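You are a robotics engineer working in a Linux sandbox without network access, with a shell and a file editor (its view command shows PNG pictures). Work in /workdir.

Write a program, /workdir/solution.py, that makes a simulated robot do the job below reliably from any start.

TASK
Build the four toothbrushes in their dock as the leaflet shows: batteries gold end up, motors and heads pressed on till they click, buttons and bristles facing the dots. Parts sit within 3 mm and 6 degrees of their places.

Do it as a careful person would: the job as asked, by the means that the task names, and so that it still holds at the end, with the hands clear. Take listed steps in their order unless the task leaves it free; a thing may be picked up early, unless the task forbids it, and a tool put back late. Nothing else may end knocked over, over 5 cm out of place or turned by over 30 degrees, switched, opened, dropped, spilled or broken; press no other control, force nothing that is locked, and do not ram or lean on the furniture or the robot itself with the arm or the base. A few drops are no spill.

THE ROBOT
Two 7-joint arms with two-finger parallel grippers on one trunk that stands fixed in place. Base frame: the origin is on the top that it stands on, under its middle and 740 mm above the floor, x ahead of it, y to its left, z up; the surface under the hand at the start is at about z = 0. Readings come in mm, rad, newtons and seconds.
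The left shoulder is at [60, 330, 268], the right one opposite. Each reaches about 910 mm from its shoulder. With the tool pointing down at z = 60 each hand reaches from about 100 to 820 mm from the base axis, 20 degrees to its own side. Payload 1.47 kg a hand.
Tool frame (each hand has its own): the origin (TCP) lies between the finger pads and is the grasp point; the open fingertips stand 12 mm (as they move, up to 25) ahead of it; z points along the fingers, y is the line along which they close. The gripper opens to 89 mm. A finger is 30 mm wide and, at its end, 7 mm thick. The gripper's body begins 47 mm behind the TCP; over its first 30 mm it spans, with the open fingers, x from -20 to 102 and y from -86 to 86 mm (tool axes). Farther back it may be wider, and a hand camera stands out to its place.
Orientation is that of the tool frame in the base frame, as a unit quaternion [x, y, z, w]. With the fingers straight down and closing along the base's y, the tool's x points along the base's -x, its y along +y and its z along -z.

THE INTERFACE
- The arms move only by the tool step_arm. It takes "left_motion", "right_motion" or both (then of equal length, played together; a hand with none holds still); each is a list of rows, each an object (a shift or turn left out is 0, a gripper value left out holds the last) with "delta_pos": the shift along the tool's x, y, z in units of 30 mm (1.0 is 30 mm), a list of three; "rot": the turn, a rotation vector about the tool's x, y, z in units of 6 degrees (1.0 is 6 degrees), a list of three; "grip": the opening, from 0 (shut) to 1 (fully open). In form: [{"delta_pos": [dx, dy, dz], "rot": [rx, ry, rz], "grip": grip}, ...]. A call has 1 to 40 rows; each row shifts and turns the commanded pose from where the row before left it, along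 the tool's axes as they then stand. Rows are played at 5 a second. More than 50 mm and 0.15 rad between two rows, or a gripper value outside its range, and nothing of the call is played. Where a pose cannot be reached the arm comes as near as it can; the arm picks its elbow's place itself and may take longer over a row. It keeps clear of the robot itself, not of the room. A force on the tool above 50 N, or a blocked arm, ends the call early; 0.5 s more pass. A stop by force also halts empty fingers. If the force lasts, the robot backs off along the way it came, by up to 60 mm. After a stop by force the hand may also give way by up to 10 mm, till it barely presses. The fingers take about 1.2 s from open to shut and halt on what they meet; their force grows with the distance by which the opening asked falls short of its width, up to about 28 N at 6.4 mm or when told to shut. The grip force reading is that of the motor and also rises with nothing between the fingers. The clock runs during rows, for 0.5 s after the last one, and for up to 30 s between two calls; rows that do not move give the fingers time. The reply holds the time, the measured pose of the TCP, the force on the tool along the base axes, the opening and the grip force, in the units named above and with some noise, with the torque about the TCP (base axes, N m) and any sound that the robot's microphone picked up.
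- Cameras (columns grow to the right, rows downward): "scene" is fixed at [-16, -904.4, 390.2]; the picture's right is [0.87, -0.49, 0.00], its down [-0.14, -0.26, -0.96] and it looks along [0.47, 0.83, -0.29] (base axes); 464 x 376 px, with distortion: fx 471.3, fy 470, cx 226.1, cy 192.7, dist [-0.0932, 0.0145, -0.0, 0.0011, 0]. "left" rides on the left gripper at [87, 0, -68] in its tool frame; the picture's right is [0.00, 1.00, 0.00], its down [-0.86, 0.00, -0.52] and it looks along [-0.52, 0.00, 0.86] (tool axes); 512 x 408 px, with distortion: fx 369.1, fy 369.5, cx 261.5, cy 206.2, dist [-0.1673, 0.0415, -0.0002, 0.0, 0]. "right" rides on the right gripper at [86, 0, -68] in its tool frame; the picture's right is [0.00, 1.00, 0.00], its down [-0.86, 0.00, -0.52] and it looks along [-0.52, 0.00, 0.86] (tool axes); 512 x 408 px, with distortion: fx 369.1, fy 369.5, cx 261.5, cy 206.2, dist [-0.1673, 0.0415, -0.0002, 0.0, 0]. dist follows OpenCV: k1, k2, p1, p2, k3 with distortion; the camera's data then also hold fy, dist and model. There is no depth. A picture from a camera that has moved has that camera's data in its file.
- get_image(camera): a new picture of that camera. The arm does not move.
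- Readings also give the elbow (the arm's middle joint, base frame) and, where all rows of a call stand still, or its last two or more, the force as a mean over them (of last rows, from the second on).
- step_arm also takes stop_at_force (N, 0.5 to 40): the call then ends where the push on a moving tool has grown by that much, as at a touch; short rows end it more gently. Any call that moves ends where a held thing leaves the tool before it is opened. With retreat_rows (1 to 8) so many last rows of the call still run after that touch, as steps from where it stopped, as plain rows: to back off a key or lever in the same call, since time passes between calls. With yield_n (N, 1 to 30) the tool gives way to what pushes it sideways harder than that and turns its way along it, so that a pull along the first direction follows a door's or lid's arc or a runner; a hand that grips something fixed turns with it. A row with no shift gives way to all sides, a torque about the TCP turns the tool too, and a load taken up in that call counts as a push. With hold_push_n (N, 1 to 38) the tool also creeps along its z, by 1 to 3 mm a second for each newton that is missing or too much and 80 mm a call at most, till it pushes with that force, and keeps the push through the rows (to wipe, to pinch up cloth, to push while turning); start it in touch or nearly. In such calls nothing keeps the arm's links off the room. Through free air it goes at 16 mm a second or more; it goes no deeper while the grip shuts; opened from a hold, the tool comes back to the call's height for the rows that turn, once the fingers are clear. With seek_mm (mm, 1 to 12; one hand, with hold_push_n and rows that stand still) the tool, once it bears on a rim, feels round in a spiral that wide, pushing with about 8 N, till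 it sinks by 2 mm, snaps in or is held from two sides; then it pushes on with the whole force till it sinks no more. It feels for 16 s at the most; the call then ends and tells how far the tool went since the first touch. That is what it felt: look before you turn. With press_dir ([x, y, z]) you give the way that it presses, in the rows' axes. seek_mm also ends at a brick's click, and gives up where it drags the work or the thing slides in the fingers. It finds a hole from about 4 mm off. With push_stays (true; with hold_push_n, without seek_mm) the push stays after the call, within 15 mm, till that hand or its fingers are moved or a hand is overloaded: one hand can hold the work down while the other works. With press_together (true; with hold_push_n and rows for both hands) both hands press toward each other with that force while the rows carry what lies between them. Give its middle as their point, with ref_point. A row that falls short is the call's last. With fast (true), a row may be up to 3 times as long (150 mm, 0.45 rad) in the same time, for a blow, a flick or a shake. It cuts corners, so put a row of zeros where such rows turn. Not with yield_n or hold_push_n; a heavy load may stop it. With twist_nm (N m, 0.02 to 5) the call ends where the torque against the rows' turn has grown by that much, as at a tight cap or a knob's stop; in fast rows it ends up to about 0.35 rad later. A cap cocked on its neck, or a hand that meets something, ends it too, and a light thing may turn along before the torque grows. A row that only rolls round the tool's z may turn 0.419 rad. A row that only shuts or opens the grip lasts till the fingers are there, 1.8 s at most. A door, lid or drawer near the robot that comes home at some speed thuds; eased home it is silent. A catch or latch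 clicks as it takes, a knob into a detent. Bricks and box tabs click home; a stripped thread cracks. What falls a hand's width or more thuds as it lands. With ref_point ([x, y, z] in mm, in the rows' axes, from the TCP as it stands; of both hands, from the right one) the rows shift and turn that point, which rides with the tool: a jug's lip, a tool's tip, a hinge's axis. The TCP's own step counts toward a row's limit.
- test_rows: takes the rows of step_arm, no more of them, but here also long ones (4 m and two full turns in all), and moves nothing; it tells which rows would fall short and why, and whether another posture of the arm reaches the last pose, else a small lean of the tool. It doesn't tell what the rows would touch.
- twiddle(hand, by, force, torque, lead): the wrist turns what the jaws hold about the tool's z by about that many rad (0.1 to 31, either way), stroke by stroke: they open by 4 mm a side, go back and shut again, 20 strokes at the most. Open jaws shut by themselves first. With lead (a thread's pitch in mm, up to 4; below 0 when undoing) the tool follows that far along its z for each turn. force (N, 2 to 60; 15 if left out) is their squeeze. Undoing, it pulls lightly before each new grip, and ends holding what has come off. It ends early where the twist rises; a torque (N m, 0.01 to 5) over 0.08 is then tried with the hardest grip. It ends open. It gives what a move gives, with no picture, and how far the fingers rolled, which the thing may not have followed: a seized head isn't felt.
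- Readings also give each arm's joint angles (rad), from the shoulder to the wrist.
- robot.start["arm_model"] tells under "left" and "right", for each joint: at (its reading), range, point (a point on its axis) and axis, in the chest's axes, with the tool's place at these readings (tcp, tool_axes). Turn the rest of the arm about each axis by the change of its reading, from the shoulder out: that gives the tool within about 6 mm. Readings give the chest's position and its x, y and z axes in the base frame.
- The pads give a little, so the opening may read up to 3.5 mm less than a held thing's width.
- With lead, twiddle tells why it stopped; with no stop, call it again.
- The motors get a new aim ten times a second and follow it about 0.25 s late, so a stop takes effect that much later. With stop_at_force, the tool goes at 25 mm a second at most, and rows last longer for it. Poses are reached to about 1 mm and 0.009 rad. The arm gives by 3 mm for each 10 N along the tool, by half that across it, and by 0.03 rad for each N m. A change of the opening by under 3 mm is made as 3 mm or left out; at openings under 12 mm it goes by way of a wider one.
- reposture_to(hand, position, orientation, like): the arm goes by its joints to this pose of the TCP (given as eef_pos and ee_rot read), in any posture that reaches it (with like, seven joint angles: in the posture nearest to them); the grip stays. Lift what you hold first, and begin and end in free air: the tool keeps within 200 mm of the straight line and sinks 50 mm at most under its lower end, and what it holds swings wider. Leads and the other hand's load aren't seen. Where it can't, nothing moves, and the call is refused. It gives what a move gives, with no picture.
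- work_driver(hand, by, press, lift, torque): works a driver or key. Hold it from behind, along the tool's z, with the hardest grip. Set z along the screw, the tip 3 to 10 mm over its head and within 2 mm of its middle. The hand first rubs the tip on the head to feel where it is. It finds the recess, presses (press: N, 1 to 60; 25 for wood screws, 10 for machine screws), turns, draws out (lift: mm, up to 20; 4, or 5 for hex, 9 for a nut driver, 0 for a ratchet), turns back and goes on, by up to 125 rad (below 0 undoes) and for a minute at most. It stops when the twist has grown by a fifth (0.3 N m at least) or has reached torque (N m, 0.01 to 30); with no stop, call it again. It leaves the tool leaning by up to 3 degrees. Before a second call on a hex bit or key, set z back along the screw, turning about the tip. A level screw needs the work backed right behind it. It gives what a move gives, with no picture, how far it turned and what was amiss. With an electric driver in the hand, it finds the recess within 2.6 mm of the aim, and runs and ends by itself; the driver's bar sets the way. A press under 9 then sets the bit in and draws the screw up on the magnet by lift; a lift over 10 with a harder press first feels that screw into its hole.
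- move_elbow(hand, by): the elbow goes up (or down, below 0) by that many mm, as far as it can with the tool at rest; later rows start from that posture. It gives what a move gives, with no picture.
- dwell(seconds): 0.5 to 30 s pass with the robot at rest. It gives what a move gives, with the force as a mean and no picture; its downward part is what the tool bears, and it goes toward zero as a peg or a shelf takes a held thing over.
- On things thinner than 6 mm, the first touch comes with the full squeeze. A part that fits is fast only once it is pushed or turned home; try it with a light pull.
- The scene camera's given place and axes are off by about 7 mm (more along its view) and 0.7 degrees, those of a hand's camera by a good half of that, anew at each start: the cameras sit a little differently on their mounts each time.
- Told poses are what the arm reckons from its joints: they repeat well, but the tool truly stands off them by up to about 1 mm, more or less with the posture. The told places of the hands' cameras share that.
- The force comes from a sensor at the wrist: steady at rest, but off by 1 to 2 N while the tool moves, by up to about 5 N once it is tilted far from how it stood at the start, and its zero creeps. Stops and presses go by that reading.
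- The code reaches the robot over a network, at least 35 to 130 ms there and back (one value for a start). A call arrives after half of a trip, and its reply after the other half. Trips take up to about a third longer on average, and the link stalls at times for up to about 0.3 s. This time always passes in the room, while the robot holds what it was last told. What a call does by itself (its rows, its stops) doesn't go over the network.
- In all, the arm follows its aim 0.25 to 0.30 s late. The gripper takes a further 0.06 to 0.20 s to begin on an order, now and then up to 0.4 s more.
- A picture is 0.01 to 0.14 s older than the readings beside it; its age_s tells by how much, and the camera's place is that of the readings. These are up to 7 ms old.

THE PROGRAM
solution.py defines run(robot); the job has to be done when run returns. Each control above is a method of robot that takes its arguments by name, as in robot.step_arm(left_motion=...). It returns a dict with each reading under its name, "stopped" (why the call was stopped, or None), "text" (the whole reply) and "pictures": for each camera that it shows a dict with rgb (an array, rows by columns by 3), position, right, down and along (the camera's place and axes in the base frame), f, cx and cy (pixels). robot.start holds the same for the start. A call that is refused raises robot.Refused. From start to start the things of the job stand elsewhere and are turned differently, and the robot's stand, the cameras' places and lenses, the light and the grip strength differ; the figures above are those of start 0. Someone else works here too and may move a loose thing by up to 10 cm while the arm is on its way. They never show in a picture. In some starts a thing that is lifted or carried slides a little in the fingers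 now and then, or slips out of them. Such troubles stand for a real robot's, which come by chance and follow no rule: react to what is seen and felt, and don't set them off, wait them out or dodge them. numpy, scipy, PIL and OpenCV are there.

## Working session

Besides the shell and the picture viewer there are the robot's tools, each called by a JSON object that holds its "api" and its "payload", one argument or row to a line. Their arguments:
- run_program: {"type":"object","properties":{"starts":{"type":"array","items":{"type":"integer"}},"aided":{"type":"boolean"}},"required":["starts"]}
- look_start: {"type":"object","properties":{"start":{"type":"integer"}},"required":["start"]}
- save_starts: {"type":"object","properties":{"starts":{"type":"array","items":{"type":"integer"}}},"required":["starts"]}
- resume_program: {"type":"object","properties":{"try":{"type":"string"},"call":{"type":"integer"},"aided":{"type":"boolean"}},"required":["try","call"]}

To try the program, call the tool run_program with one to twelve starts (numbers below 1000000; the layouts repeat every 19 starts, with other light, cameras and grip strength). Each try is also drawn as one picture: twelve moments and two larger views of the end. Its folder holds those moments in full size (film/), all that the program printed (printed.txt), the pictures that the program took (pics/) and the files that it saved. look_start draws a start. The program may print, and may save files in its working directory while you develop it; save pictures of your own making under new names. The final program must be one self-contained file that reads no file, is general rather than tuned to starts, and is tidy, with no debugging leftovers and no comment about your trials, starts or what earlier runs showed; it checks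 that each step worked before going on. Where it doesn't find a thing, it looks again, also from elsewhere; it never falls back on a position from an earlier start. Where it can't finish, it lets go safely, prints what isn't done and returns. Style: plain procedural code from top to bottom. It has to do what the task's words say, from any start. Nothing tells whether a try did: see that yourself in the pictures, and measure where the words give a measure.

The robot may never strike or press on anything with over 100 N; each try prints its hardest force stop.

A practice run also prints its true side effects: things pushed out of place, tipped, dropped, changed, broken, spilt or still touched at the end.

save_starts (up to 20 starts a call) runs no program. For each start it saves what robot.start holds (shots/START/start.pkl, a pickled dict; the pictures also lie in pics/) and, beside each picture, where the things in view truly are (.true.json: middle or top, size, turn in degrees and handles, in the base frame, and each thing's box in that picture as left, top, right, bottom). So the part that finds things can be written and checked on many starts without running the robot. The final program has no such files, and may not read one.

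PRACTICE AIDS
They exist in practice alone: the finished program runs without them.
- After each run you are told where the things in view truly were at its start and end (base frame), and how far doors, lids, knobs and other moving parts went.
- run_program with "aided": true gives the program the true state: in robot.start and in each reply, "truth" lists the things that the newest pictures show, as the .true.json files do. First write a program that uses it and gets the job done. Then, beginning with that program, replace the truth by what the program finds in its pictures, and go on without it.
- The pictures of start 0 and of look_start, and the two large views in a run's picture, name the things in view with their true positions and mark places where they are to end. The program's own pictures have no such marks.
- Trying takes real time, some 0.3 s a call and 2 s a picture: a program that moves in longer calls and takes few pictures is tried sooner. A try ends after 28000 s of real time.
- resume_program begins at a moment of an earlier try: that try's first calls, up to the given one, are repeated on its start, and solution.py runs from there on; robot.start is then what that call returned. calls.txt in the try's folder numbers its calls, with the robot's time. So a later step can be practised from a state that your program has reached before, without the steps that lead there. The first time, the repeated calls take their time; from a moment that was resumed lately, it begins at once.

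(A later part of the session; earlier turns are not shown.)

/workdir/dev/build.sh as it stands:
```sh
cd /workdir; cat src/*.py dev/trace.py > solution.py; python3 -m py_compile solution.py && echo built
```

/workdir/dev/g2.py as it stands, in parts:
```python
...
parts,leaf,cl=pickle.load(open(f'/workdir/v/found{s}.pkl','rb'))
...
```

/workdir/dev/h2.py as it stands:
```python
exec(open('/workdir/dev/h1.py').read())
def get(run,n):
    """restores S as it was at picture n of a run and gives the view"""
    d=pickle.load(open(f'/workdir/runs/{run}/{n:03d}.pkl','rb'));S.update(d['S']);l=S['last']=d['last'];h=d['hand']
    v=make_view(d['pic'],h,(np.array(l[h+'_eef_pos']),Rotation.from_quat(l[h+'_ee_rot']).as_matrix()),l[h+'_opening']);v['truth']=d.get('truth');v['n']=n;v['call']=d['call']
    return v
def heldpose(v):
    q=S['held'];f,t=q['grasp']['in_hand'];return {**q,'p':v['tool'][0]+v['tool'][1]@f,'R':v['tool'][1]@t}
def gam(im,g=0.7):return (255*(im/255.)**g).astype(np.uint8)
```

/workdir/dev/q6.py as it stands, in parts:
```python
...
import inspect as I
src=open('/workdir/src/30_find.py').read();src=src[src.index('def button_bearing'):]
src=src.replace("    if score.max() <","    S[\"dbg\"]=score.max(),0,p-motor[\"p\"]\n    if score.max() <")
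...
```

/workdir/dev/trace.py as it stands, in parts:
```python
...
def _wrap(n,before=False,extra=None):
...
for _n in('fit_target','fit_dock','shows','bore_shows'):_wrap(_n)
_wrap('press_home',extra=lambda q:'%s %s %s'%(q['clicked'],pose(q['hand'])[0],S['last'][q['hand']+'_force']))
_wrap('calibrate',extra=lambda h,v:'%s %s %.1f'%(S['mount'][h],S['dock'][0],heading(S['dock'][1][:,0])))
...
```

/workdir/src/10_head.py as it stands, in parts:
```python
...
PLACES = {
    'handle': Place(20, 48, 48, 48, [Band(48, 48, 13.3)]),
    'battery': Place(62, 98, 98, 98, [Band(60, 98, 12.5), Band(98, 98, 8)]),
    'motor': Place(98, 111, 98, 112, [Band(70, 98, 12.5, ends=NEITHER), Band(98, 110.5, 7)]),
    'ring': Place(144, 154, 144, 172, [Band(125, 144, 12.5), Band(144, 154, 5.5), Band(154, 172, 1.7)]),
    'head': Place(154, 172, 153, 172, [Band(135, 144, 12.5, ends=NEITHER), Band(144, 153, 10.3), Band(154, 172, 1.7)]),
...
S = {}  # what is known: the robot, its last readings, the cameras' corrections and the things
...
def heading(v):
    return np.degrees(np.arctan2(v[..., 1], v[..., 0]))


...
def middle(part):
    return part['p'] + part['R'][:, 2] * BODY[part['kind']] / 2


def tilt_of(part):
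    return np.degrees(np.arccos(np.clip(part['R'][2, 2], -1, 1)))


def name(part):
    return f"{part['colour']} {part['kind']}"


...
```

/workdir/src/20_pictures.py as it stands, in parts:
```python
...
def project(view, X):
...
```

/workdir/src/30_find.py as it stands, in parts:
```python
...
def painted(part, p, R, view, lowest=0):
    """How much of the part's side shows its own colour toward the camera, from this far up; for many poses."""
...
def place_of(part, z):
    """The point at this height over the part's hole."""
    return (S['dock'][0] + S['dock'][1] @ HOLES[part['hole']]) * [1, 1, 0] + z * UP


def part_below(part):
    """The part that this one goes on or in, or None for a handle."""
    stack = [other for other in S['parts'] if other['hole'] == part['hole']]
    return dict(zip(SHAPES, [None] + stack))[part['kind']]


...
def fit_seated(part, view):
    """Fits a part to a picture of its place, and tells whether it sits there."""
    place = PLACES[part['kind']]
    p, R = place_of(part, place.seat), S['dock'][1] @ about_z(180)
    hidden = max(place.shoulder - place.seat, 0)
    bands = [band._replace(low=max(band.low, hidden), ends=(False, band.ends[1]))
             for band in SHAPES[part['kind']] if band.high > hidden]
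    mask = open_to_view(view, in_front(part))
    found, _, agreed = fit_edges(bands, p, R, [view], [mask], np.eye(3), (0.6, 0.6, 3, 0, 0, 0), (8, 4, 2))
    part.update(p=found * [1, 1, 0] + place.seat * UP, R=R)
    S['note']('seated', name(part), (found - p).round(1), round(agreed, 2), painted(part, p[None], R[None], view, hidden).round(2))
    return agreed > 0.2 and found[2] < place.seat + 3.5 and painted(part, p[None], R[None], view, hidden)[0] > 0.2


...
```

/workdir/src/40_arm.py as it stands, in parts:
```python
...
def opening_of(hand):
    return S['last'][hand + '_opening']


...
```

View /workdir/v/a.png

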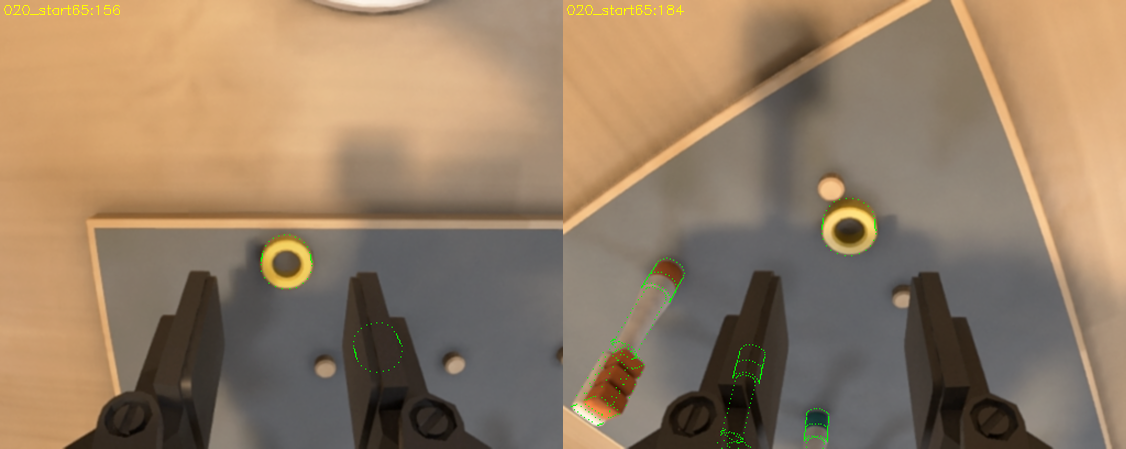

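```bash
cd /workdir; export OMP_NUM_THREADS=1 OPENBLAS_NUM_THREADS=1; cat > dev/s8.py <<'E'
exec(open('/workdir/dev/h2.py').read())
import re,collections
ns=[int(re.match(r'\[\d+\|(\d+)',l)[1]) for l in open('runs/020_start65/log.txt') if 'is_seated' in l]
R=collections.defaultdict(list)
for n in ns:
    v=get('020_start65',n)
    for q in S['parts']:
        b=part_below(q)
        if q['state']=='docked' or b is None or b['state']=='docked':
            st=q['state'];u=project(v,place_of(q,PLACES[q['kind']].top))
            if not(100<u[0]<420 and 60<u[1]<300):continue
            if st=='docked' and any(o['state']=='docked' and part_below(o) is q for o in S['parts']):continue
            S['note']=lambda *a:R[q['kind'],st=='docked'].append((a[2][2],a[3],a[4][0]))
            fit_seated(dict(q,state='docked') if st!='docked' else q,v)
for k in sorted(R):print(k,' '.join('%.0f/%.2f/%.1f'%x for x in R[k]))
E
python3 dev/s8.py
```

```text
('battery', False) -1/0.40/0.0 -2/0.46/0.0 -1/0.29/0.0 -1/0.44/0.0 -1/0.43/0.0 -1/0.47/0.0 -1/0.38/0.0 -2/0.42/0.0 -2/0.41/0.0 -2/0.35/0.0
('battery', True) -1/0.79/0.9 -1/0.82/1.0 -0/0.99/0.2 -0/0.83/0.4 -1/0.77/0.4 -1/0.87/0.6 -1/0.72/0.9 -1/1.00/0.4 -2/0.82/0.1 -1/0.63/0.3
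('handle', False) -1/0.28/0.0 -2/0.30/0.0 -1/0.27/0.0
('handle', True) -1/0.94/1.0 -2/0.90/1.0 -2/0.81/1.0 -1/0.90/0.9 -1/0.79/1.0 -1/0.90/1.0 -1/0.79/1.0 -1/0.84/1.0 -1/0.85/1.0 -1/0.80/0.9
('head', False) 0/0.21/0.0 0/0.18/0.0 -1/0.19/0.0 -0/0.22/0.0 -0/0.24/0.0 0/0.28/0.0 -0/0.14/0.0 -0/0.14/0.0 -0/0.16/0.0 -1/0.16/0.0
('head', True) 0/0.57/0.5 2/0.49/0.5 1/0.55/0.7 1/0.48/0.9 0/0.60/0.8 1/0.48/0.8 0/0.65/0.8
('motor', False) -0/0.16/0.2 -0/0.17/0.1 -0/0.24/0.1 -0/0.24/0.1 -1/0.17/0.3 -0/0.23/0.3 -0/0.14/0.1 3/0.14/0.1 3/0.12/0.4 3/0.13/0.1
('motor', True) -1/0.67/0.9 -0/0.82/0.6 0/0.76/0.8 0/0.81/0.8 1/0.75/0.9 -0/0.79/0.9 -0/0.70/0.8 -0/0.72/0.3 -1/0.75/0.8 -1/0.71/0.6
('ring', False) -1/0.27/0.0 -0/0.43/0.0 -1/0.23/0.0 -3/0.10/0.0 -1/0.18/0.0 -0/0.33/0.0 -4/0.27/0.0 -0/0.43/0.0 -5/0.41/0.0 -6/0.41/0.0
('ring', True) -0/0.96/1.0 -0/0.82/1.0 -0/0.95/0.7 -0/0.94/0.8 -1/0.95/1.0 -0/0.98/0.7 -1/0.95/1.0 -1/0.96/1.0 -0/0.95/0.7 -1/0.98/1.0
```

```bash
cd /workdir; export OMP_NUM_THREADS=1 OPENBLAS_NUM_THREADS=1; python3 - <<'E'
s=open('src/30_find.py').read()
s=s.replace("""    S['note']('seated', name(part), (found - p).round(1), round(agreed, 2), painted(part, p[None], R[None], view, hidden).round(2))
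    return agreed > 0.2 and found[2] < place.seat + 3.5 and painted(part, p[None], R[None], view, hidden)[0] > 0.2
""","""    S['note']('seated', name(part), (found - p).round(1), round(agreed, 2), painted(part, p[None], R[None], view, hidden).round(2))
    return found[2] < place.seat + 3.5 and agreed + painted(part, p[None], R[None], view, hidden)[0] > 0.7
""")
open('src/30_find.py','w').write(s)
E
cat dev/g1.py dev/g2.py; python3 dev/g2.py 20 5
```

```text
exec(open('/workdir/dev/h1.py').read())
st=pickle.load(open('/workdir/shots/0/start.pkl','rb'))
def park(h):pass
PARK=lambda h:posture(h,np.array([260.,560*SIDE[h],380]),about_z(45*SIDE[h])@DOWN,np.array([[0,0,-500,0.]]))
for s in map(int,sys.argv[1:]):
    parts,leaf,cl=pickle.load(open(f'/workdir/v/found{s}.pkl','rb'))
    S.update(dock=(dockof(s),np.eye(3)),board=(dockof(s)+[32,0,-36],np.eye(3)),cloths=cl,leaflet=leaf,parts=parts,held=None,model=st['arm_model'],chest=np.array(st['chest position']),last=dict(st))
    for h in SIDE:S['last'][h+'_joint angles']=PARK(h)
    out=[];t0=time.time()
    for i,q in enumerate(parts):
        q["hole"]=i%4;q["setbacks"]=0
    for q in parts:
        if q['kind'] in('ring','handle') and tilt_of(q)>91:turn_over(q)
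        w=next(ways_to_take(q,(True,False)),None)
        if w is None:out.append(f"{q['kind'][0]}NONE{middle(q).round()}t{tilt_of(q):.0f}")
        else:
            h,g,d=w;pitch=np.degrees(np.arcsin(g['R'][2,0]))
            if not d or h!=nearer_hand(middle(q)) or g['cost']>(7 if q['kind']=='motor' else 2):out.append(f"{q['kind'][:2]}:{h[0]}{'' if d else ' RELAY'} c{g['cost']:.1f} p{pitch:.0f} l{lean_to_stand(g['in_hand']):.0f} t{tilt_of(q):.0f}")
        q.update(state='docked',p=place_of(q,PLACES[q['kind']].seat),R=about_z(180))
    print(s-19,'%.0fs'%(time.time()-t0),' | '.join(out),flush=True)
import sys
s=int(sys.argv[1]);idx=list(map(int,sys.argv[2:]));sys.argv=['']
exec(open('/workdir/dev/g1.py').read())
parts,leaf,cl=pickle.load(open(f'/workdir/v/found{s}.pkl','rb'))
S.update(dock=(dockof(s),np.eye(3)),board=(dockof(s)+[32,0,-36],np.eye(3)),cloths=cl,leaflet=leaf,parts=parts,held=None,model=st['arm_model'],chest=np.array(st['chest position']),last=dict(st))
for h in SIDE:S['last'][h+'_joint angles']=PARK(h)
for i,q in enumerate(parts):
    q["hole"]=i%4;q["setbacks"]=0
    if i in idx:
        h=nearer_hand(middle(q));print(name(q),middle(q),'axis',heading(q['R'][:,2]).round(),'tilt',tilt_of(q),h)
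        balls=obstacles(h,middle(q));around=obstacles(h,place_of(q,100),q)
        for d in(True,False):
            for g in grasps(q,balls,d)[:5]:
                P=posture(h,g['p'],g['R'],balls,HOVER)
                print(d,'c%.1f'%g['cost'],'yaw',heading(g['R'][:,1]).round()-90,'pitch',np.degrees(np.arcsin(g['R'][2,0])).round(),'lean',lean_to_stand(g['in_hand']).round(),P,next((dock_poses if d else rest_poses)(h,q,g,around),[None])[0])
    if i<max(idx) and i not in idx:q.update(state='docked',p=place_of(q,PLACES[q['kind']].seat),R=about_z(180))
gold battery [450.95 -55.    19.  ] axis 21.0 tilt 90.0 right
```

```bash
cd /workdir; export OMP_NUM_THREADS=1 OPENBLAS_NUM_THREADS=1; cat >> /tmp/b.py <<'E'
E
cat > /tmp/b.py <<'E'
import sys
sys.argv=['','20','5']
exec(open('/workdir/dev/g2.py').read())
q=parts[5];print(S['leaflet'][0],heading(S['leaflet'][1][:,0]),S['dock'][0])
for o in parts:
    if np.linalg.norm(middle(o)-middle(q))<130:print(name(o),o['state'],middle(o),tilt_of(o),heading(o['R'][:,2]))
E
python3 /tmp/b.py; ls runs/008_start20 | head -30 | tr '\n' ' '
```

```text
gold battery [450.95 -55.    19.  ] axis 21.0 tilt 90.0 right
[562.51  72.57  -0.  ] -0.08484689913454273 [330.  70.  48.]
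gold battery loose [450.95 -55.    19.  ] 90.0 21.0214617055639
blue motor loose [510.81 -73.33  24.5 ] 90.0 -75.86798356026414
orange motor loose [441.01 -49.95  24.5 ] 90.0 7.173450653850844
pink head loose [ 363.13 -118.74   50.  ] 0.0 0.0ls: cannot access 'runs/008_start20': No such file or directory
```

```bash
cd /workdir; python3 - <<'E'
s=open('dev/trace.py').read()
s=s.replace("_wrap('press_home'","_wrap('close_on',extra=lambda h,w:'%.1f'%opening_of(h))\n_wrap('press_home'")
open('dev/trace.py','w').write(s)
E
bash dev/build.sh; df -h /workdir | tail -1; du -sh runs
```

```text
built
/dev/vda        252G  4.2G   77G   6% /
2.3G	runs
```

{"api": "run_program", "payload": {
  "starts": [58,62,71,73,75,61,67,63],
  "aided": true
}}

```text
start 58: the program ran to its end; ended at 2983 s after 2149 calls; force stops 0; side effects: none; picture: runs/021_start58/film.png
truly, at the start (base frame, mm): blue brush handle middle [368.0, 361.0, 51.0], turned -169.0 degrees; toothbrush battery middle [317.0, 260.0, 37.0], turned -90.0 degrees; yellow name ring middle [195.0, -278.0, 5.0], turned -80.0 degrees; pink brush handle middle [550.0, 102.0, 35.0], turned -64.0 degrees; toothbrush battery middle [264.0, 259.0, 37.0], turned -121.0 degrees; green name ring middle [211.0, -196.0, 17.0], turned -75.0 degrees; orange brush handle middle [494.0, 399.0, 51.0], turned -174.0 degrees; toothbrush battery middle [305.0, 417.0, 37.0], turned 103.0 degrees; purple name ring middle [223.0, -144.0, 17.0], turned 101.0 degrees; teal brush handle middle [344.0, 303.0, 51.0], turned -40.0 degrees; toothbrush battery middle [311.0, 497.0, 25.0], turned -165.0 degrees; red name ring middle [242.0, -30.0, 17.0], turned 103.0 degrees; blue brush motor middle [513.0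, -90.0, 24.0], turned -166.0 degrees; blue brush head middle [360.0, -244.0, 50.0], turned -90.0 degrees; pink brush motor middle [393.0, -311.0, 24.0], turned 136.0 degrees; pink brush head middle [360.0, -120.0, 50.0], turned -90.0 degrees
truly, at the end (base frame, mm): blue brush handle middle [330.0, 161.0, 59.0], turned 176.0 degrees; yellow name ring middle [330.0, 161.0, 149.0], turned -60.0 degrees; pink brush handle middle [330.0, 101.0, 59.0], turned -56.0 degrees; green name ring middle [330.0, 100.0, 149.0], turned -14.0 degrees; orange brush handle middle [330.0, 40.0, 59.0], turned -174.0 degrees; purple name ring middle [330.0, 40.0, 149.0], turned 98.0 degrees; teal brush handle middle [331.0, -19.0, 59.0], turned -30.0 degrees; red name ring middle [331.0, -19.0, 149.0], turned 103.0 degrees; blue brush motor middle [330.0, 161.0, 135.0], turned -90.0 degrees; blue brush head middle [328.0, 161.0, 192.0], turned -89.0 degrees; pink brush motor middle [330.0, 101.0, 135.0], turned -90.0 degrees; pink brush head middle [328.0, 101.0, 192.0], turned -91.0 degrees; orange brush motor middle [330.0, 40.0, 135.0], turned -90.0 degrees; orange brush head middle [328.0, 40.0, 192.0], turned -90.0 degrees; teal brush motor middle [331.0, -19.0, 135.0], turned -89.0 degrees; teal brush head middle [328.0, -19.0, 192.0], turned -90.0 degrees
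Setback: the teal handle slipped out of the fingers
Setback: the teal handle would not go in
Setback: the yellow ring slipped out of the fingers
Setback: the blue head slipped out of the fingers
Setback: the blue head slipped out of the fingers
Setback: the blue head could not be set down for a better grip
All four toothbrushes are built.

start 62: the program ran to its end; ended at 3291 s after 2374 calls; force stops 0; side effects: none; picture: runs/021_start62/film.png
truly, at the start (base frame, mm): blue brush handle middle [336.0, 349.0, 51.0], turned -144.0 degrees; toothbrush battery middle [191.0, -66.0, 37.0], turned -88.0 degrees; yellow name ring middle [66.0, -241.0, 5.0], turned 119.0 degrees; pink brush handle middle [412.0, 28.0, 51.0], turned 6.0 degrees; toothbrush battery middle [203.0, 226.0, 37.0], turned -171.0 degrees; green name ring middle [273.0, -350.0, 17.0], turned 96.0 degrees; orange brush handle middle [508.0, 307.0, 12.0], turned -107.0 degrees; toothbrush battery middle [263.0, 250.0, 37.0], turned 114.0 degrees; purple name ring middle [148.0, -106.0, 10.0], turned -92.0 degrees; teal brush handle middle [326.0, 432.0, 51.0], turned -26.0 degrees; toothbrush battery middle [267.0, 396.0, 37.0], turned -90.0 degrees; red name ring middle [184.0, -148.0, 17.0], turned -18.0 degrees; blue brush motor middle [444.0, -53.0, 24.0], turned 169.0 degrees; blue brush head middle [310.0, -294.0, 50.0], turned -90.0 degrees; pink brush motor middle [353.0, -287.0, 24.0], turned -166.0 degrees; pink brush head middle [310.0, -170.0, 50.0], turned -90.0 degrees
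truly, at the end (base frame, mm): blue brush handle middle [280.0, 110.0, 59.0], turned -145.0 degrees; yellow name ring middle [66.0, -241.0, 5.0], turned 119.0 degrees; pink brush handle middle [281.0, 50.0, 59.0], turned 4.0 degrees; green name ring middle [280.0, 50.0, 149.0], turned 90.0 degrees; orange brush handle middle [281.0, -11.0, 59.0], turned 81.0 degrees; purple name ring middle [147.0, -106.0, 10.0], turned -90.0 degrees; teal brush handle middle [281.0, -70.0, 59.0], turned -27.0 degrees; toothbrush battery middle [401.0, 19.0, 19.0], turned 36.0 degrees; red name ring middle [281.0, -70.0, 149.0], turned -17.0 degrees; blue brush motor middle [280.0, 110.0, 135.0], turned -90.0 degrees; pink brush motor middle [281.0, 50.0, 135.0], turned -89.0 degrees; pink brush head middle [278.0, 50.0, 192.0], turned -90.0 degrees; orange brush motor middle [391.0, -133.0, 24.0], turned 104.0 degrees; teal brush motor middle [281.0, -70.0, 135.0], turned -91.0 degrees; teal brush head middle [278.0, -70.0, 192.0], turned -91.0 degrees
Setback: the gold battery would not go in
Setback: the gold battery would not go in
Setback: the gold battery would not go in
Setback: the gold battery would not go in
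Setback: the gold battery would not go in
Setback: the gold battery would not go in
Setback: the gold battery slipped out of the fingers
Setback: there is no way to grip the yellow ring
Setback: the fingers missed the yellow ring
Setback: there is no way to grip the yellow ring
Setback: there is no way to grip the yellow ring
Setback: there is no way to grip the yellow ring
Setback: there is no way to grip the yellow ring
Setback: there is no way to grip the yellow ring
Not done: yellow ring of brush 1, blue head of brush 1, gold battery of brush 3, orange motor of brush 3, purple ring of brush 3, orange head of brush 3

start 71: the program ran to its end; ended at 2329 s after 1621 calls; force stops 0; side effects: none; picture: runs/021_start71/film.png
truly, at the start (base frame, mm): blue brush handle middle [447.0, 335.0, 51.0], turned 23.0 degrees; yellow name ring middle [284.0, -361.0, 17.0], turned 83.0 degrees; pink brush handle middle [488.0, 117.0, 51.0], turned -13.0 degrees; toothbrush battery middle [317.0, 222.0, 37.0], turned -90.0 degrees; green name ring middle [324.0, -404.0, 17.0], turned 2.0 degrees; orange brush handle middle [498.0, 352.0, 51.0], turned 167.0 degrees; toothbrush battery middle [317.0, 284.0, 37.0], turned -90.0 degrees; purple name ring middle [200.0, -194.0, 10.0], turned -179.0 degrees; teal brush handle middle [386.0, 275.0, 51.0], turned -144.0 degrees; toothbrush battery middle [279.0, 143.0, 37.0], turned 39.0 degrees; red name ring middle [194.0, -123.0, 10.0], turned -106.0 degrees; blue brush motor middle [490.0, -303.0, 24.0], turned -139.0 degrees; blue brush head middle [360.0, -344.0, 50.0], turned -90.0 degrees; pink brush motor middle [418.0, -398.0, 24.0], turned 101.0 degrees; pink brush head middle [360.0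, -220.0, 50.0], turned -90.0 degrees; orange brush motor middle [502.0, -200.0, 24.0], turned 86.0 degrees
truly, at the end (base frame, mm): pink brush handle middle [330.0, 0.0, 59.0], turned -14.0 degrees; green name ring middle [330.0, 0.0, 149.0], turned 0.0 degrees; orange brush handle middle [330.0, -59.0, 59.0], turned 167.0 degrees; purple name ring middle [330.0, -60.0, 149.0], turned 1.0 degrees; teal brush handle middle [330.0, -119.0, 59.0], turned -145.0 degrees; red name ring middle [330.0, -119.0, 149.0], turned -104.0 degrees; pink brush motor middle [330.0, 0.0, 135.0], turned -91.0 degrees; pink brush head middle [327.0, 0.0, 192.0], turned -89.0 degrees; orange brush motor middle [330.0, -59.0, 135.0], turned -90.0 degrees; orange brush head middle [328.0, -59.0, 192.0], turned -89.0 degrees; teal brush motor middle [330.0, -119.0, 135.0], turned -90.0 degrees; teal brush head middle [328.0, -119.0, 192.0], turned -89.0 degrees
Setback: the blue motor slipped out of the fingers
Setback: the blue motor slipped out of the fingers
All four toothbrushes are built.

start 73: the program ran to its end; ended at 2088 s after 1462 calls; force stops 0; side effects: none; picture: runs/021_start73/film.png
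truly, at the start (base frame, mm): blue brush handle middle [326.0, 177.0, 51.0], turned 64.0 degrees; toothbrush battery middle [182.0, 203.0, 25.0], turned 157.0 degrees; yellow name ring middle [197.0, -308.0, 10.0], turned -76.0 degrees; pink brush handle middle [494.0, 103.0, 51.0], turned -154.0 degrees; toothbrush battery middle [225.0, 241.0, 37.0], turned -67.0 degrees; green name ring middle [264.0, -388.0, 17.0], turned -112.0 degrees; orange brush handle middle [509.0, 411.0, 51.0], turned -175.0 degrees; toothbrush battery middle [274.0, 219.0, 37.0], turned -150.0 degrees; teal brush handle middle [381.0, 365.0, 51.0], turned 71.0 degrees; toothbrush battery middle [317.0, 396.0, 37.0], turned -90.0 degrees; red name ring middle [245.0, -196.0, 17.0], turned -126.0 degrees; blue brush motor middle [534.0, -236.0, 12.0], turned -4.0 degrees; blue brush head middle [360.0, -294.0, 50.0], turned -90.0 degrees; pink brush motor middle [453.0, -304.0, 25.0], turned -112.0 degrees; pink brush head middle [360.0, -170.0, 50.0], turned -90.0 degrees; orange brush motor middle [466.0, -94.0, 25.0], turned 29.0 degrees
truly, at the end (base frame, mm): blue brush handle middle [330.0, 111.0, 59.0], turned 65.0 degrees; pink brush handle middle [330.0, 50.0, 59.0], turned -153.0 degrees; orange brush handle middle [330.0, -10.0, 59.0], turned -176.0 degrees; purple name ring middle [330.0, -10.0, 149.0], turned 96.0 degrees; teal brush handle middle [330.0, -69.0, 59.0], turned 70.0 degrees; toothbrush battery middle [330.0, -69.0, 87.0], turned -92.0 degrees; red name ring middle [330.0, -70.0, 149.0], turned -129.0 degrees; blue brush motor middle [330.0, 111.0, 135.0], turned -90.0 degrees; blue brush head middle [328.0, 111.0, 192.0], turned -90.0 degrees; pink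 brush motor middle [330.0, 50.0, 135.0], turned -90.0 degrees; pink brush head middle [327.0, 50.0, 192.0], turned -91.0 degrees; orange brush motor middle [330.0, -10.0, 135.0], turned -90.0 degrees; orange brush head middle [328.0, -10.0, 192.0], turned -90.0 degrees; teal brush motor middle [330.0, -69.0, 135.0], turned -89.0 degrees; teal brush head middle [328.0, -70.0, 192.0], turned -90.0 degrees
Setback: the gold battery is not where it was
Setback: there is no way to grip the yellow ring
All four toothbrushes are built.

start 75: the program ran to its end; ended at 3859 s after 2077 calls; force stops 1, the hardest at 50 N; side effects: none; picture: runs/021_start75/film.png
truly, at the start (base frame, mm): blue brush handle middle [297.0, 353.0, 51.0], turned -24.0 degrees; toothbrush battery middle [247.0, 216.0, 37.0], turned -32.0 degrees; yellow name ring middle [259.0, -390.0, 17.0], turned -118.0 degrees; pink brush handle middle [377.0, 44.0, 51.0], turned -73.0 degrees; toothbrush battery middle [128.0, 206.0, 7.0], turned -89.0 degrees; orange brush handle middle [388.0, 492.0, 12.0], turned 176.0 degrees; toothbrush battery middle [126.0, 257.0, 7.0], turned 88.0 degrees; purple name ring middle [258.0, -222.0, 17.0], turned -94.0 degrees; teal brush handle middle [409.0, 250.0, 51.0], turned 104.0 degrees; toothbrush battery middle [267.0, 396.0, 37.0], turned -90.0 degrees; blue brush motor middle [495.0, -213.0, 13.0], turned 15.0 degrees; blue brush head middle [310.0, -294.0, 50.0], turned -90.0 degrees; pink brush motor middle [456.0, -361.0, 24.0], turned 168.0 degrees; pink brush head middle [310.0, -170.0, 50.0], turned -90.0 degrees; orange brush motor middle [468.0, -158.0, 24.0], turned 150.0 degrees; orange brush head middle [310.0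, -356.0, 50.0], turned -90.0 degrees
truly, at the end (base frame, mm): blue brush handle middle [280.0, 110.0, 59.0], turned -26.0 degrees; yellow name ring middle [280.0, 110.0, 149.0], turned -118.0 degrees; pink brush handle middle [280.0, 50.0, 59.0], turned -74.0 degrees; toothbrush battery middle [71.0, 227.0, 7.0], turned -93.0 degrees; orange brush handle middle [279.0, -11.0, 59.0], turned 78.0 degrees; toothbrush battery middle [126.0, 257.0, 7.0], turned 88.0 degrees; teal brush handle middle [281.0, -71.0, 59.0], turned 104.0 degrees; blue brush motor middle [280.0, 110.0, 135.0], turned -89.0 degrees; blue brush head middle [278.0, 110.0, 192.0], turned -90.0 degrees; pink brush motor middle [280.0, 50.0, 135.0], turned -91.0 degrees; pink brush head middle [310.0, -170.0, 50.0], turned -90.0 degrees; orange brush motor middle [468.0, -158.0, 24.0], turned 150.0 degrees; orange brush head middle [310.0, -356.0, 50.0], turned -90.0 degrees; teal brush motor middle [357.0, -389.0, 24.0], turned 178.0 degrees; teal brush head middle [310.0, -232.0, 50.0], turned -90.0 degrees
Setback: there is no way to grip the gold battery
Setback: the gold battery is not where it was
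Setback: there is no way to grip the gold battery
Setback: there is no way to grip the gold battery
Setback: there is no way to grip the gold battery
Setback: there is no way to grip the gold battery
Setback: the left arm was stopped on its way
Setback: there is no way to grip the gold battery
Setback: the left arm was stopped on its way
Setback: there is no way to grip the gold battery
Setback: there is no way to grip the gold battery
Setback: there is no way to grip the gold battery
Setback: the left arm was stopped on its way
Setback: there is no way to grip the gold battery
Setback: the right arm was stopped on its way
Setback: there is no way to grip the green ring
Setback: there is no way to grip the green ring
Setback: there is no way to grip the green ring
Setback: there is no way to grip the green ring
Setback: the right arm was stopped on its way
Setback: there is no way to grip the green ring
Not done: green ring of brush 2, pink head of brush 2, gold battery of brush 3, orange motor of brush 3, purple ring of brush 3, orange head of brush 3, gold battery of brush 4, teal motor of brush 4, red ring of brush 4, teal head of brush 4

start 61: the program ran to its end; ended at 2012 s after 1418 calls; force stops 0; side effects: none; picture: runs/021_start61/film.png
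truly, at the start (base frame, mm): blue brush handle middle [402.0, 222.0, 51.0], turned -141.0 degrees; toothbrush battery middle [234.0, 71.0, 37.0], turned -40.0 degrees; yellow name ring middle [247.0, -542.0, 17.0], turned -80.0 degrees; pink brush handle middle [478.0, 55.0, 51.0], turned -11.0 degrees; toothbrush battery middle [317.0, 122.0, 37.0], turned -90.0 degrees; green name ring middle [313.0, -405.0, 17.0], turned 75.0 degrees; orange brush handle middle [352.0, 64.0, 51.0], turned 165.0 degrees; toothbrush battery middle [279.0, 54.0, 37.0], turned 44.0 degrees; purple name ring middle [234.0, -346.0, 17.0], turned 123.0 degrees; teal brush handle middle [502.0, 248.0, 51.0], turned 69.0 degrees; toothbrush battery middle [317.0, 246.0, 37.0], turned -90.0 degrees; red name ring middle [306.0, -280.0, 17.0], turned -100.0 degrees; blue brush motor middle [480.0, -272.0, 24.0], turned -131.0 degrees; blue brush head middle [360.0, -444.0, 50.0], turned -90.0 degrees; pink brush motor middle [463.0, -566.0, 16.0], turned -15.0 degrees; pink brush head middle [360.0, -320.0, 50.0], turned -90.0 degrees
truly, at the end (base frame, mm): blue brush handle middle [330.0, -39.0, 59.0], turned -143.0 degrees; toothbrush battery middle [331.0, -219.0, 87.0], turned -38.0 degrees; yellow name ring middle [330.0, -40.0, 149.0], turned -80.0 degrees; pink brush handle middle [330.0, -100.0, 59.0], turned -11.0 degrees; toothbrush battery middle [329.0, -159.0, 87.0], turned -88.0 degrees; green name ring middle [330.0, -100.0, 149.0], turned 75.0 degrees; orange brush handle middle [330.0, -159.0, 59.0], turned 168.0 degrees; toothbrush battery middle [330.0, -39.0, 87.0], turned 41.0 degrees; purple name ring middle [330.0, -160.0, 149.0], turned 118.0 degrees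; teal brush handle middle [330.0, -219.0, 59.0], turned 67.0 degrees; toothbrush battery middle [330.0, -100.0, 87.0], turned -90.0 degrees; red name ring middle [330.0, -219.0, 149.0], turned -28.0 degrees; blue brush motor middle [330.0, -39.0, 135.0], turned -89.0 degrees; blue brush head middle [328.0, -39.0, 192.0], turned -89.0 degrees; pink brush motor middle [330.0, -100.0, 135.0], turned -89.0 degrees; pink brush head middle [328.0, -100.0, 192.0], turned -90.0 degrees
All four toothbrushes are built.

start 67: the program ran to its end; ended at 2801 s after 1752 calls; force stops 0; side effects: none; picture: runs/021_start67/film.png
truly, at the start (base frame, mm): blue brush handle middle [458.0, 249.0, 51.0], turned 89.0 degrees; toothbrush battery middle [254.0, 94.0, 37.0], turned 150.0 degrees; yellow name ring middle [227.0, -412.0, 17.0], turned 170.0 degrees; pink brush handle middle [501.0, 86.0, 35.0], turned 40.0 degrees; toothbrush battery middle [266.0, 132.0, 37.0], turned -139.0 degrees; green name ring middle [131.0, -394.0, 5.0], turned 50.0 degrees; orange brush handle middle [289.0, 191.0, 51.0], turned 135.0 degrees; teal brush handle middle [330.0, 327.0, 51.0], turned -169.0 degrees; red name ring middle [221.0, -527.0, 5.0], turned 112.0 degrees; blue brush motor middle [466.0, -182.0, 25.0], turned -53.0 degrees; blue brush head middle [310.0, -394.0, 50.0], turned -90.0 degrees; pink brush motor middle [367.0, -422.0, 25.0], turned -90.0 degrees; pink brush head middle [310.0, -270.0, 50.0], turned -90.0 degrees; orange brush motor middle [407.0, -226.0, 25.0], turned 140.0 degrees; orange brush head middle [310.0, -456.0, 50.0], turned -90.0 degrees; teal brush motor middle [423.0, -373.0, 25.0], turned 30.0 degrees
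truly, at the end (base frame, mm): blue brush handle middle [281.0, 10.0, 59.0], turned 89.0 degrees; toothbrush battery middle [280.0, -110.0, 87.0], turned 142.0 degrees; pink brush handle middle [280.0, -49.0, 59.0], turned 94.0 degrees; toothbrush battery middle [280.0, -49.0, 87.0], turned -169.0 degrees; green name ring middle [131.0, -394.0, 5.0], turned 50.0 degrees; orange brush handle middle [280.0, -110.0, 59.0], turned 135.0 degrees; toothbrush battery middle [280.0, -170.0, 87.0], turned -79.0 degrees; purple name ring middle [280.0, -110.0, 149.0], turned -55.0 degrees; teal brush handle middle [280.0, -170.0, 59.0], turned -169.0 degrees; toothbrush battery middle [280.0, 10.0, 87.0], turned -18.0 degrees; red name ring middle [280.0, -170.0, 149.0], turned 22.0 degrees; blue brush motor middle [281.0, 10.0, 135.0], turned -89.0 degrees; pink brush motor middle [280.0, -49.0, 135.0], turned -90.0 degrees; pink brush head middle [310.0, -270.0, 50.0], turned -90.0 degrees; orange brush motor middle [280.0, -110.0, 135.0], turned -90.0 degrees; orange brush head middle [278.0, -110.0, 192.0], turned -91.0 degrees
Setback: the pink handle would not go in
Setback: there is no way to grip the green ring
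Setback: there is no way to grip the green ring
Setback: there is no way to grip the green ring
Setback: there is no way to grip the green ring
Setback: there is no way to grip the green ring
Setback: there is no way to grip the green ring
Setback: there is no way to grip the green ring
Not done: green ring of brush 2, pink head of brush 2

start 63: the program ran to its end; ended at 3914 s after 2522 calls; force stops 0; side effects: none; picture: runs/021_start63/film.png
truly, at the start (base frame, mm): blue brush handle middle [449.0, 267.0, 51.0], turned 80.0 degrees; toothbrush battery middle [178.0, 221.0, 7.0], turned -91.0 degrees; yellow name ring middle [305.0, -325.0, 17.0], turned 123.0 degrees; pink brush handle middle [442.0, 53.0, 51.0], turned -111.0 degrees; toothbrush battery middle [292.0, 230.0, 37.0], turned -96.0 degrees; green name ring middle [322.0, -392.0, 17.0], turned -101.0 degrees; orange brush handle middle [347.0, 396.0, 51.0], turned -142.0 degrees; toothbrush battery middle [317.0, 334.0, 37.0], turned -90.0 degrees; teal brush handle middle [516.0, 355.0, 51.0], turned 107.0 degrees; toothbrush battery middle [305.0, 367.0, 37.0], turned -24.0 degrees; blue brush motor middle [460.0, -63.0, 25.0], turned -161.0 degrees; blue brush head middle [360.0, -294.0, 50.0], turned -90.0 degrees; pink brush motor middle [407.0, -246.0, 25.0], turned 174.0 degrees; pink brush head middle [360.0, -170.0, 50.0], turned -90.0 degrees; orange brush motor middle [547.0, -145.0, 12.0], turned -2.0 degrees; orange brush head middle [360.0, -356.0, 50.0], turned -90.0 degrees
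truly, at the end (base frame, mm): blue brush handle middle [330.0, 111.0, 59.0], turned 79.0 degrees; toothbrush battery middle [181.0, 226.0, 7.0], turned -97.0 degrees; yellow name ring middle [330.0, 111.0, 149.0], turned 135.0 degrees; pink brush handle middle [330.0, 50.0, 59.0], turned -110.0 degrees; green name ring middle [330.0, 50.0, 149.0], turned -100.0 degrees; orange brush handle middle [330.0, -10.0, 59.0], turned -142.0 degrees; purple name ring middle [330.0, -10.0, 149.0], turned -32.0 degrees; teal brush handle middle [330.0, -70.0, 59.0], turned 109.0 degrees; red name ring middle [329.0, -70.0, 149.0], turned 45.0 degrees; blue brush motor middle [330.0, 111.0, 135.0], turned -90.0 degrees; blue brush head middle [328.0, 111.0, 192.0], turned -90.0 degrees; pink brush motor middle [330.0, 50.0, 135.0], turned -91.0 degrees; pink brush head middle [328.0, 50.0, 192.0], turned -91.0 degrees; orange brush motor middle [330.0, -10.0, 135.0], turned -89.0 degrees; orange brush head middle [327.0, -10.0, 192.0], turned -90.0 degrees; teal brush motor middle [330.0, -70.0, 135.0], turned -89.0 degrees
Setback: the gold battery could not be set down for a better grip
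Setback: the gold battery could not be set down for a better grip
Setback: the gold battery could not be set down for a better grip
Setback: the gold battery could not be set down for a better grip
Setback: the gold battery could not be set down for a better grip
Setback: the gold battery slipped out of the fingers
Setback: the orange motor slipped out of the fingers
Setback: the fingers missed the yellow ring
All four toothbrushes are built.
```

```bash
cd /workdir; grep -n -E "install gold|pick gold|let_go gold|TROUBLE install|seated gold|recover|refine gold" runs/021_start63/log.txt | grep -v "(view) 1" | cut -c1-175 | awk 'NR<14 || NR>84' | head -70
```

```text
84:[315|54] > install gold battery
86:[325|57]   refine gold battery (view,view,view) -> None score 0.50 mid [291.  230.6  36.3] tilt 0 head 0 T[ 1.  -0.6 -0.1] tilt 0 yaw -96.0
90:[336|58]  pick gold battery -> True left in_hand [ 0.   0.  53.1] axis [  0.    0.  -57.3] cost 0.0 R(yaw 0.0 pitch 0.0) op 14.0
97:[350|60]  let_go gold battery docked -> None [327.8 112.   71.5] tilt 0.5
99:[355|61]   seated gold battery [-0.   0.6 -0.9] 0.65 [0.9]
100:[355|61]  is_seated gold battery -> True  T[ 1.3 -0.4  0. ] tilt 0 yaw -103.0
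101:[355|61] > install gold battery
103:[365|64]   refine gold battery (view,view,view) -> None score 0.32 mid [316.  334.1  36.3] tilt 0 head 0 T[ 1.  -0.1 -0. ] tilt 0 yaw -90.0
107:[379|65]  pick gold battery -> True left in_hand [ 0.   0.  53.4] axis [  0.    0.  -57.3] cost 0.1 R(yaw -45.0 pitch 0.0) op 14.0
114:[395|67]  let_go gold battery docked -> None [329.   50.6  70.3] tilt 0.2
116:[400|68]   seated gold battery [-0.   0.1 -1.2] 0.85 [0.5]
117:[400|68]  is_seated gold battery -> True  T[ 1.  -1.2  0. ] tilt 0 yaw -31.0
118:[400|68] > install gold battery
330:[1224|165]   let_go gold battery loose -> None [203.6 224.4   6.1] tilt 90.0
332:[1241|168]   refine gold battery (view,view,view) -> None score 0.44 mid [179.9 230.1   6.3] tilt 90 head 167 T[ 1.8 -1.3  0.7] tilt 90 yaw -103.0
336:[1257|169]  pick gold battery -> False left in_hand [30.1  0.  15.6] axis [-55.2  -0.   15.3] cost 1.6 R(yaw 166.6 pitch -15.0) op 13.7
340:[1266|170]   let_go gold battery loose -> None [202.6 224.9   6. ] tilt 90.5
342:[1283|173]   refine gold battery (view,view,view) -> None score 0.42 mid [179.7 230.6   6.3] tilt 89 head 167 T[ 2.1 -0.8  0.7] tilt 90 yaw -104.0
346:[1300|174]  pick gold battery -> False left in_hand [30.2  0.  16.2] axis [-55.5  -0.   14.2] cost 1.6 R(yaw 166.7 pitch -15.0) op 13.7
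350:[1309|175]   let_go gold battery loose -> None [202.9 224.9   6.2] tilt 89.2
351:[1309|175]  TROUBLE install the gold battery could not be set down for a better grip
352:[1309|175] > recover gold battery
353:[1309|175] > install gold battery
355:[1326|178]   refine gold battery (view,view,view) -> None score 0.43 mid [179.9 230.7   6.1] tilt 91 head 166 T[ 1.8 -0.9  0.9] tilt 90 yaw -104.0
359:[1341|179]  pick gold battery -> False left in_hand [28.  -0.  16.4] axis [-55.2   0.   15.3] cost 1.7 R(yaw 166.2 pitch -15.0) op 13.7
363:[1350|180]   let_go gold battery loose -> None [202.8 225.1  17. ] tilt 90.5
365:[1365|183]   refine gold battery (view,view,view) -> None score 0.44 mid [179.7 232.    6.7] tilt 89 head 165 T[ 2.  -1.2  0.3] tilt 90 yaw -105.0
371:[1384|184]  TROUBLE install the gold battery slipped out of the fingers
372:[1384|184] > recover gold battery
374:[1390|185]   seated gold battery [-0.1  0.  -2.1] 0.42 [0.]
376:[1393|186]   seated gold battery [ 0.2  0.1 -1.6] 0.76 [0.]
377:[1393|186]  is_seated gold battery -> True  T?
378:[1393|186] > install gold battery
483:[1717|228]  TROUBLE install the orange motor slipped out of the fingers
484:[1717|228] > recover orange motor
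568:[2015|274]  TROUBLE install the fingers missed the yellow ring
569:[2015|274] > recover yellow ring
```

```bash
cd /workdir; grep -n -A14 "install yellow ring" runs/021_start62/log.txt | cut -c1-190 | head -40; echo; grep -n -A8 "install green ring" runs/021_start67/log.txt | cut -c1-190 | head -12; echo; grep -E "stop .*(force|block)|REFUSED|TEST" runs/021_start75/log.txt | cut -c1-260 | head -20
```

```text
600:[1774|214] > install yellow ring
601-[1774|214]  > inspect yellow ring
602-[1792|216]   REFUSED reposture_to it found no way there; nothing moved [0.53, 0.12, 0.2, 1.91, 0.43, 1.15, 0.56] [1.35, 0.38, -0.0, 1.85, 0.49, 0.99, -0.18] [380.5, -65.1, 238.9] [106.37
603-[1798|216]   refine yellow ring (view,view) -> None score 0.55 mid [  66.2 -240.8    4.5] tilt 0 head 0 T[-0.2 -0.2  0.5] tilt 0 yaw 119.0
604-[1824|216]   TROUBLE pick there is no way to grip the yellow ring
605-[1824|216]  TROUBLE install there is no way to grip the yellow ring
606-[1824|216] > recover yellow ring
607-[1824|216] > install green ring
608-[1824|216]  > inspect green ring
609-[1838|219]   refine green ring (view,view,view) -> None score 0.53 mid [ 273.3 -350.7   16.4] tilt 0 head 0 T[-0.3  0.7  0.6] tilt 0 yaw 96.0
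610-[1847|220]   refine green ring (view) 1 -> None score 0.53 mid [ 272.9 -350.4   16.4] tilt 0 head 0 T[0.1 0.4 0.6] tilt 0 yaw 96.0
611-[1847|220]   shows green ring (view) -> 0.54 
612-[1850|220]   close_on right 20.60 -> True 20.4
613-[1851|220]  pick green ring -> True right in_hand [ 5.2  0.  28.3] axis [-14.8   0.  -55.3] cost 1.8 R(yaw 15.0 pitch -15.0) op 20.4
614-[1851|220]  > insert green ring
--
643:[1936|230] > install yellow ring
644-[1936|230]  > inspect yellow ring
645-[1949|232]   REFUSED reposture_to it found no way there; nothing moved [0.57, 0.1, 0.14, 1.92, 0.45, 1.15, 0.54] [1.35, 0.38, -0.0, 1.85, 0.49, 0.99, -0.18] [383.0, -62.4, 244.3] [106.76
646-[1955|232]   refine yellow ring (view,view) -> None score 0.55 mid [  66.2 -241.     4.5] tilt 0 head 0 T[-0.2  0.   0.5] tilt 0 yaw 119.0
647-[1975|233]   refine yellow ring (view) 1 -> None score 0.55 mid [  67.1 -241.8    4.5] tilt 0 head 0 T[-1.1  0.8  0.5] tilt 0 yaw 119.0
648-[1975|233]   shows yellow ring (view) -> 0.49 
649-[1978|233]   TROUBLE pick the fingers missed the yellow ring
650-[1978|233]  TROUBLE install the fingers missed the yellow ring
651-[1978|233] > recover yellow ring
652:[1978|233] > install yellow ring
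653-[1978|233]  > inspect yellow ring
654-[1994|235]   REFUSED reposture_to it found no way there; nothing moved [0.55, 0.12, 0.18, 1.92, 0.44, 1.15, 0.55] [1.35, 0.38, -0.0, 1.85, 0.49, 0.99, -0.18] [381.1, -64.2, 239.2] [107.7
655-[2000|235]   refine yellow ring (view,view) -> None score 0.58 mid [  66.2 -241.1    4.5] tilt 0 head 0 T[-0.2  0.1  0.5] tilt 0 yaw 119.0
656-[2006|235]   REFUSED reposture_to it found no way there; nothing moved [-0.07, -0.79, 0.63, 2.44, 0.2, 1.87, 2.64] [0.72, -0.83, 0.7, 2.6, 0.14, 1.97, 2.62] [185.7, -214.5, 268.6] [66.21
657-[2029|235]   TROUBLE pick there is no way to grip the yellow ring
658-[2029|235]  TROUBLE install there is no way to grip the yellow ring
659-[2029|235] > recover yellow ring
660:[2029|235] > install yellow ring
661-[2029|235]  > make_room yellow ring
662-[2029|235]  > inspect yellow ring
663-[2046|237]   REFUSED reposture_to it found no way there; nothing moved [0.56, 0.11, 0.15, 1.91, 0.45, 1.15, 0.54] [1.35, 0.38, -0.0, 1.85, 0.49, 0.99, -0.18] [383.7, -63.0, 244.4] [106.7
664-[2052|237]   refine yellow ring (view,view) -> None score 0.54 mid [  66.4 -241.1    4.5] tilt 0 head 0 T[-0.4  0.1  0.5] tilt 0 yaw 119.0
665-[2076|237]   TROUBLE pick there is no way to grip the yellow ring
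666-[2076|237]  TROUBLE install there is no way to grip the yellow ring

365:[1146|155] > install green ring
366-[1146|155]  > inspect green ring
367-[1149|155]   REFUSED reposture_to it found no way there; nothing moved [-1.06, -0.87, 0.35, 2.82, 0.26, 1.45, 0.76] [-1.83, -1.01, 0.46, 2.97, 0.49, 1.56, 1.57] [199.6, -428.4, 172.1] [1
368-[1171|158]   refine green ring (view,view,view) -> None score 0.58 mid [ 130.4 -395.4    4.5] tilt 0 head 0 T[0.6 1.4 0.5] tilt 180 yaw 50.0
369-[1194|158]   TROUBLE pick there is no way to grip the green ring
370-[1194|158]  TROUBLE install there is no way to grip the green ring
371-[1194|158] > recover green ring
372-[1194|158] > install purple ring
373-[1194|158]  > inspect purple ring
--
406:[1294|172] > install green ring
407-[1294|172]  > inspect green ring

[553|81]   REFUSED reposture_to it found no way there; nothing moved [-0.98, -1.1, 0.77, 2.65, -1.74, -0.74, 0.24] [-0.84, -1.31, 0.88, 2.83, -2.37, -1.62, -0.61] [441.6, 227.9, 284.6] [130.33, 203.91, 170.0]
[660|90]   REFUSED reposture_to it found no way there; nothing moved [1.05, -0.94, -0.39, 2.48, 0.31, 2.08, -2.18] [0.31, -0.46, 0.35, 2.49, 0.31, 2.07, -2.15] [81.7, 225.0, 345.4] [99.76, 203.94, 263.69]
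[666|90]   REFUSED reposture_to it found no way there; nothing moved [1.0, -0.45, -0.26, 2.51, 0.25, 1.99, -1.9] [-0.42, 0.01, 1.09, 2.5, 0.31, 2.06, -2.12] [99.5, 203.7, 263.7] [88.11, 206.99, 228.66]
[740|96]   REFUSED reposture_to it found no way there; nothing moved [0.58, 0.25, 0.12, 1.7, 0.39, 1.28, 1.53] [1.33, 0.56, -0.02, 1.56, 0.43, 1.15, 1.13] [414.5, 73.9, 250.1] [133.64, 255.71, 135.0]
[790|99]    REFUSED reposture_to it found no way there; nothing moved [0.58, 0.25, 0.12, 1.7, 0.39, 1.28, 1.54] [1.33, 0.56, -0.02, 1.56, 0.43, 1.15, 1.14] [414.6, 73.9, 250.3] [134.15, 255.69, 135.0]
[951|112]   REFUSED reposture_to it found no way there; nothing moved [1.07, -0.76, 0.38, 2.62, 0.07, 1.88, 2.82] [0.62, -0.97, 0.72, 2.61, 0.19, 1.93, 2.48] [72.1, 221.3, 240.3] [73.0, 219.85, 240.0]
[998|115]     stop [44.9, 227.0, 259.4] [-0.7, -1.2, 0.5] stopped in row 1 (left hand): the arm was blocked (arm near the robot's body); the commanded pose is now the measured one []
[998|115]   REFUSED reposture_to it found no way there; nothing moved [2.1, -0.93, 0.55, 2.74, -0.23, 1.9, 2.27] [1.52, -0.88, 0.13, 2.49, 0.08, 2.08, 0.03] [44.9, 227.0, 259.4] [33.46, 241.61, 306.0]
[999|115]     stop [44.8, 227.0, 259.4] [-0.8, -1.2, 0.5] stopped in row 1 (left hand): the arm was blocked (arm near the robot's body); the commanded pose is now the measured one []
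[1000|115]     stop [44.9, 227.0, 259.4] [-0.9, -1.4, 0.4] stopped in row 1 (left hand): the arm was blocked (arm near the robot's body); the commanded pose is now the measured one []
[1000|115]   REFUSED reposture_to it found no way there; nothing moved [2.1, -0.93, 0.55, 2.74, -0.23, 1.9, 2.27] [1.41, -0.88, 0.02, 2.38, -0.19, 1.99, -1.97] [44.9, 227.0, 259.4] [124.82, 208.6, 345.0]
[1048|118]   REFUSED reposture_to it found no way there; nothing moved [0.59, 0.25, 0.11, 1.7, 0.39, 1.28, 1.54] [1.33, 0.56, -0.02, 1.56, 0.43, 1.15, 1.13] [415.6, 73.6, 250.0] [133.79, 255.59, 135.0]
[1096|121]     stop [42.7, 227.4, 259.5] [-0.8, -1.6, 0.7] stopped in row 1 (left hand): the arm was blocked (arm near the robot's body); the commanded pose is now the measured one []
[1096|121]   REFUSED reposture_to it found no way there; nothing moved [2.11, -0.92, 0.55, 2.74, -0.23, 1.9, 2.28] [1.31, -0.55, 0.96, 2.67, -0.11, 1.95, 1.42] [42.7, 227.4, 259.5] [64.56, 249.06, 227.92]
[1097|121]     stop [42.7, 227.4, 259.3] [-0.5, -1.4, 0.9] stopped in row 2 (left hand): the arm was blocked (arm near the robot's body); the commanded pose is now the measured one []
[1098|121]     stop [42.8, 227.5, 259.2] [-1.0, -1.7, 0.4] stopped in row 1 (left hand): the arm was blocked (arm near the robot's body); the commanded pose is now the measured one []
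[1098|121]   REFUSED reposture_to it found no way there; nothing moved [2.1, -0.92, 0.55, 2.74, -0.23, 1.9, 2.28] [1.96, -0.93, -0.26, 2.36, -0.29, 2.09, -1.6] [42.8, 227.5, 259.2] [123.51, 208.85, 345.0]
[1144|124]   REFUSED reposture_to it found no way there; nothing moved [0.57, 0.25, 0.13, 1.7, 0.39, 1.27, 1.53] [1.33, 0.56, -0.02, 1.56, 0.43, 1.15, 1.13] [416.1, 74.0, 250.4] [133.52, 255.65, 135.0]
[1300|137]   REFUSED reposture_to it found no way there; nothing moved [1.03, -0.91, -0.36, 2.48, 0.31, 2.09, -2.23] [0.31, -0.44, 0.37, 2.48, 0.31, 2.08, -2.19] [80.9, 225.7, 345.2] [97.45, 204.51, 264.69]
[1306|137]   REFUSED reposture_to it found no way there; nothing moved [0.99, -0.43, -0.24, 2.5, 0.25, 2.0, -1.94] [-0.42, 0.03, 1.1, 2.49, 0.31, 2.07, -2.14] [97.4, 204.1, 265.5] [85.8, 206.96, 231.6]
```

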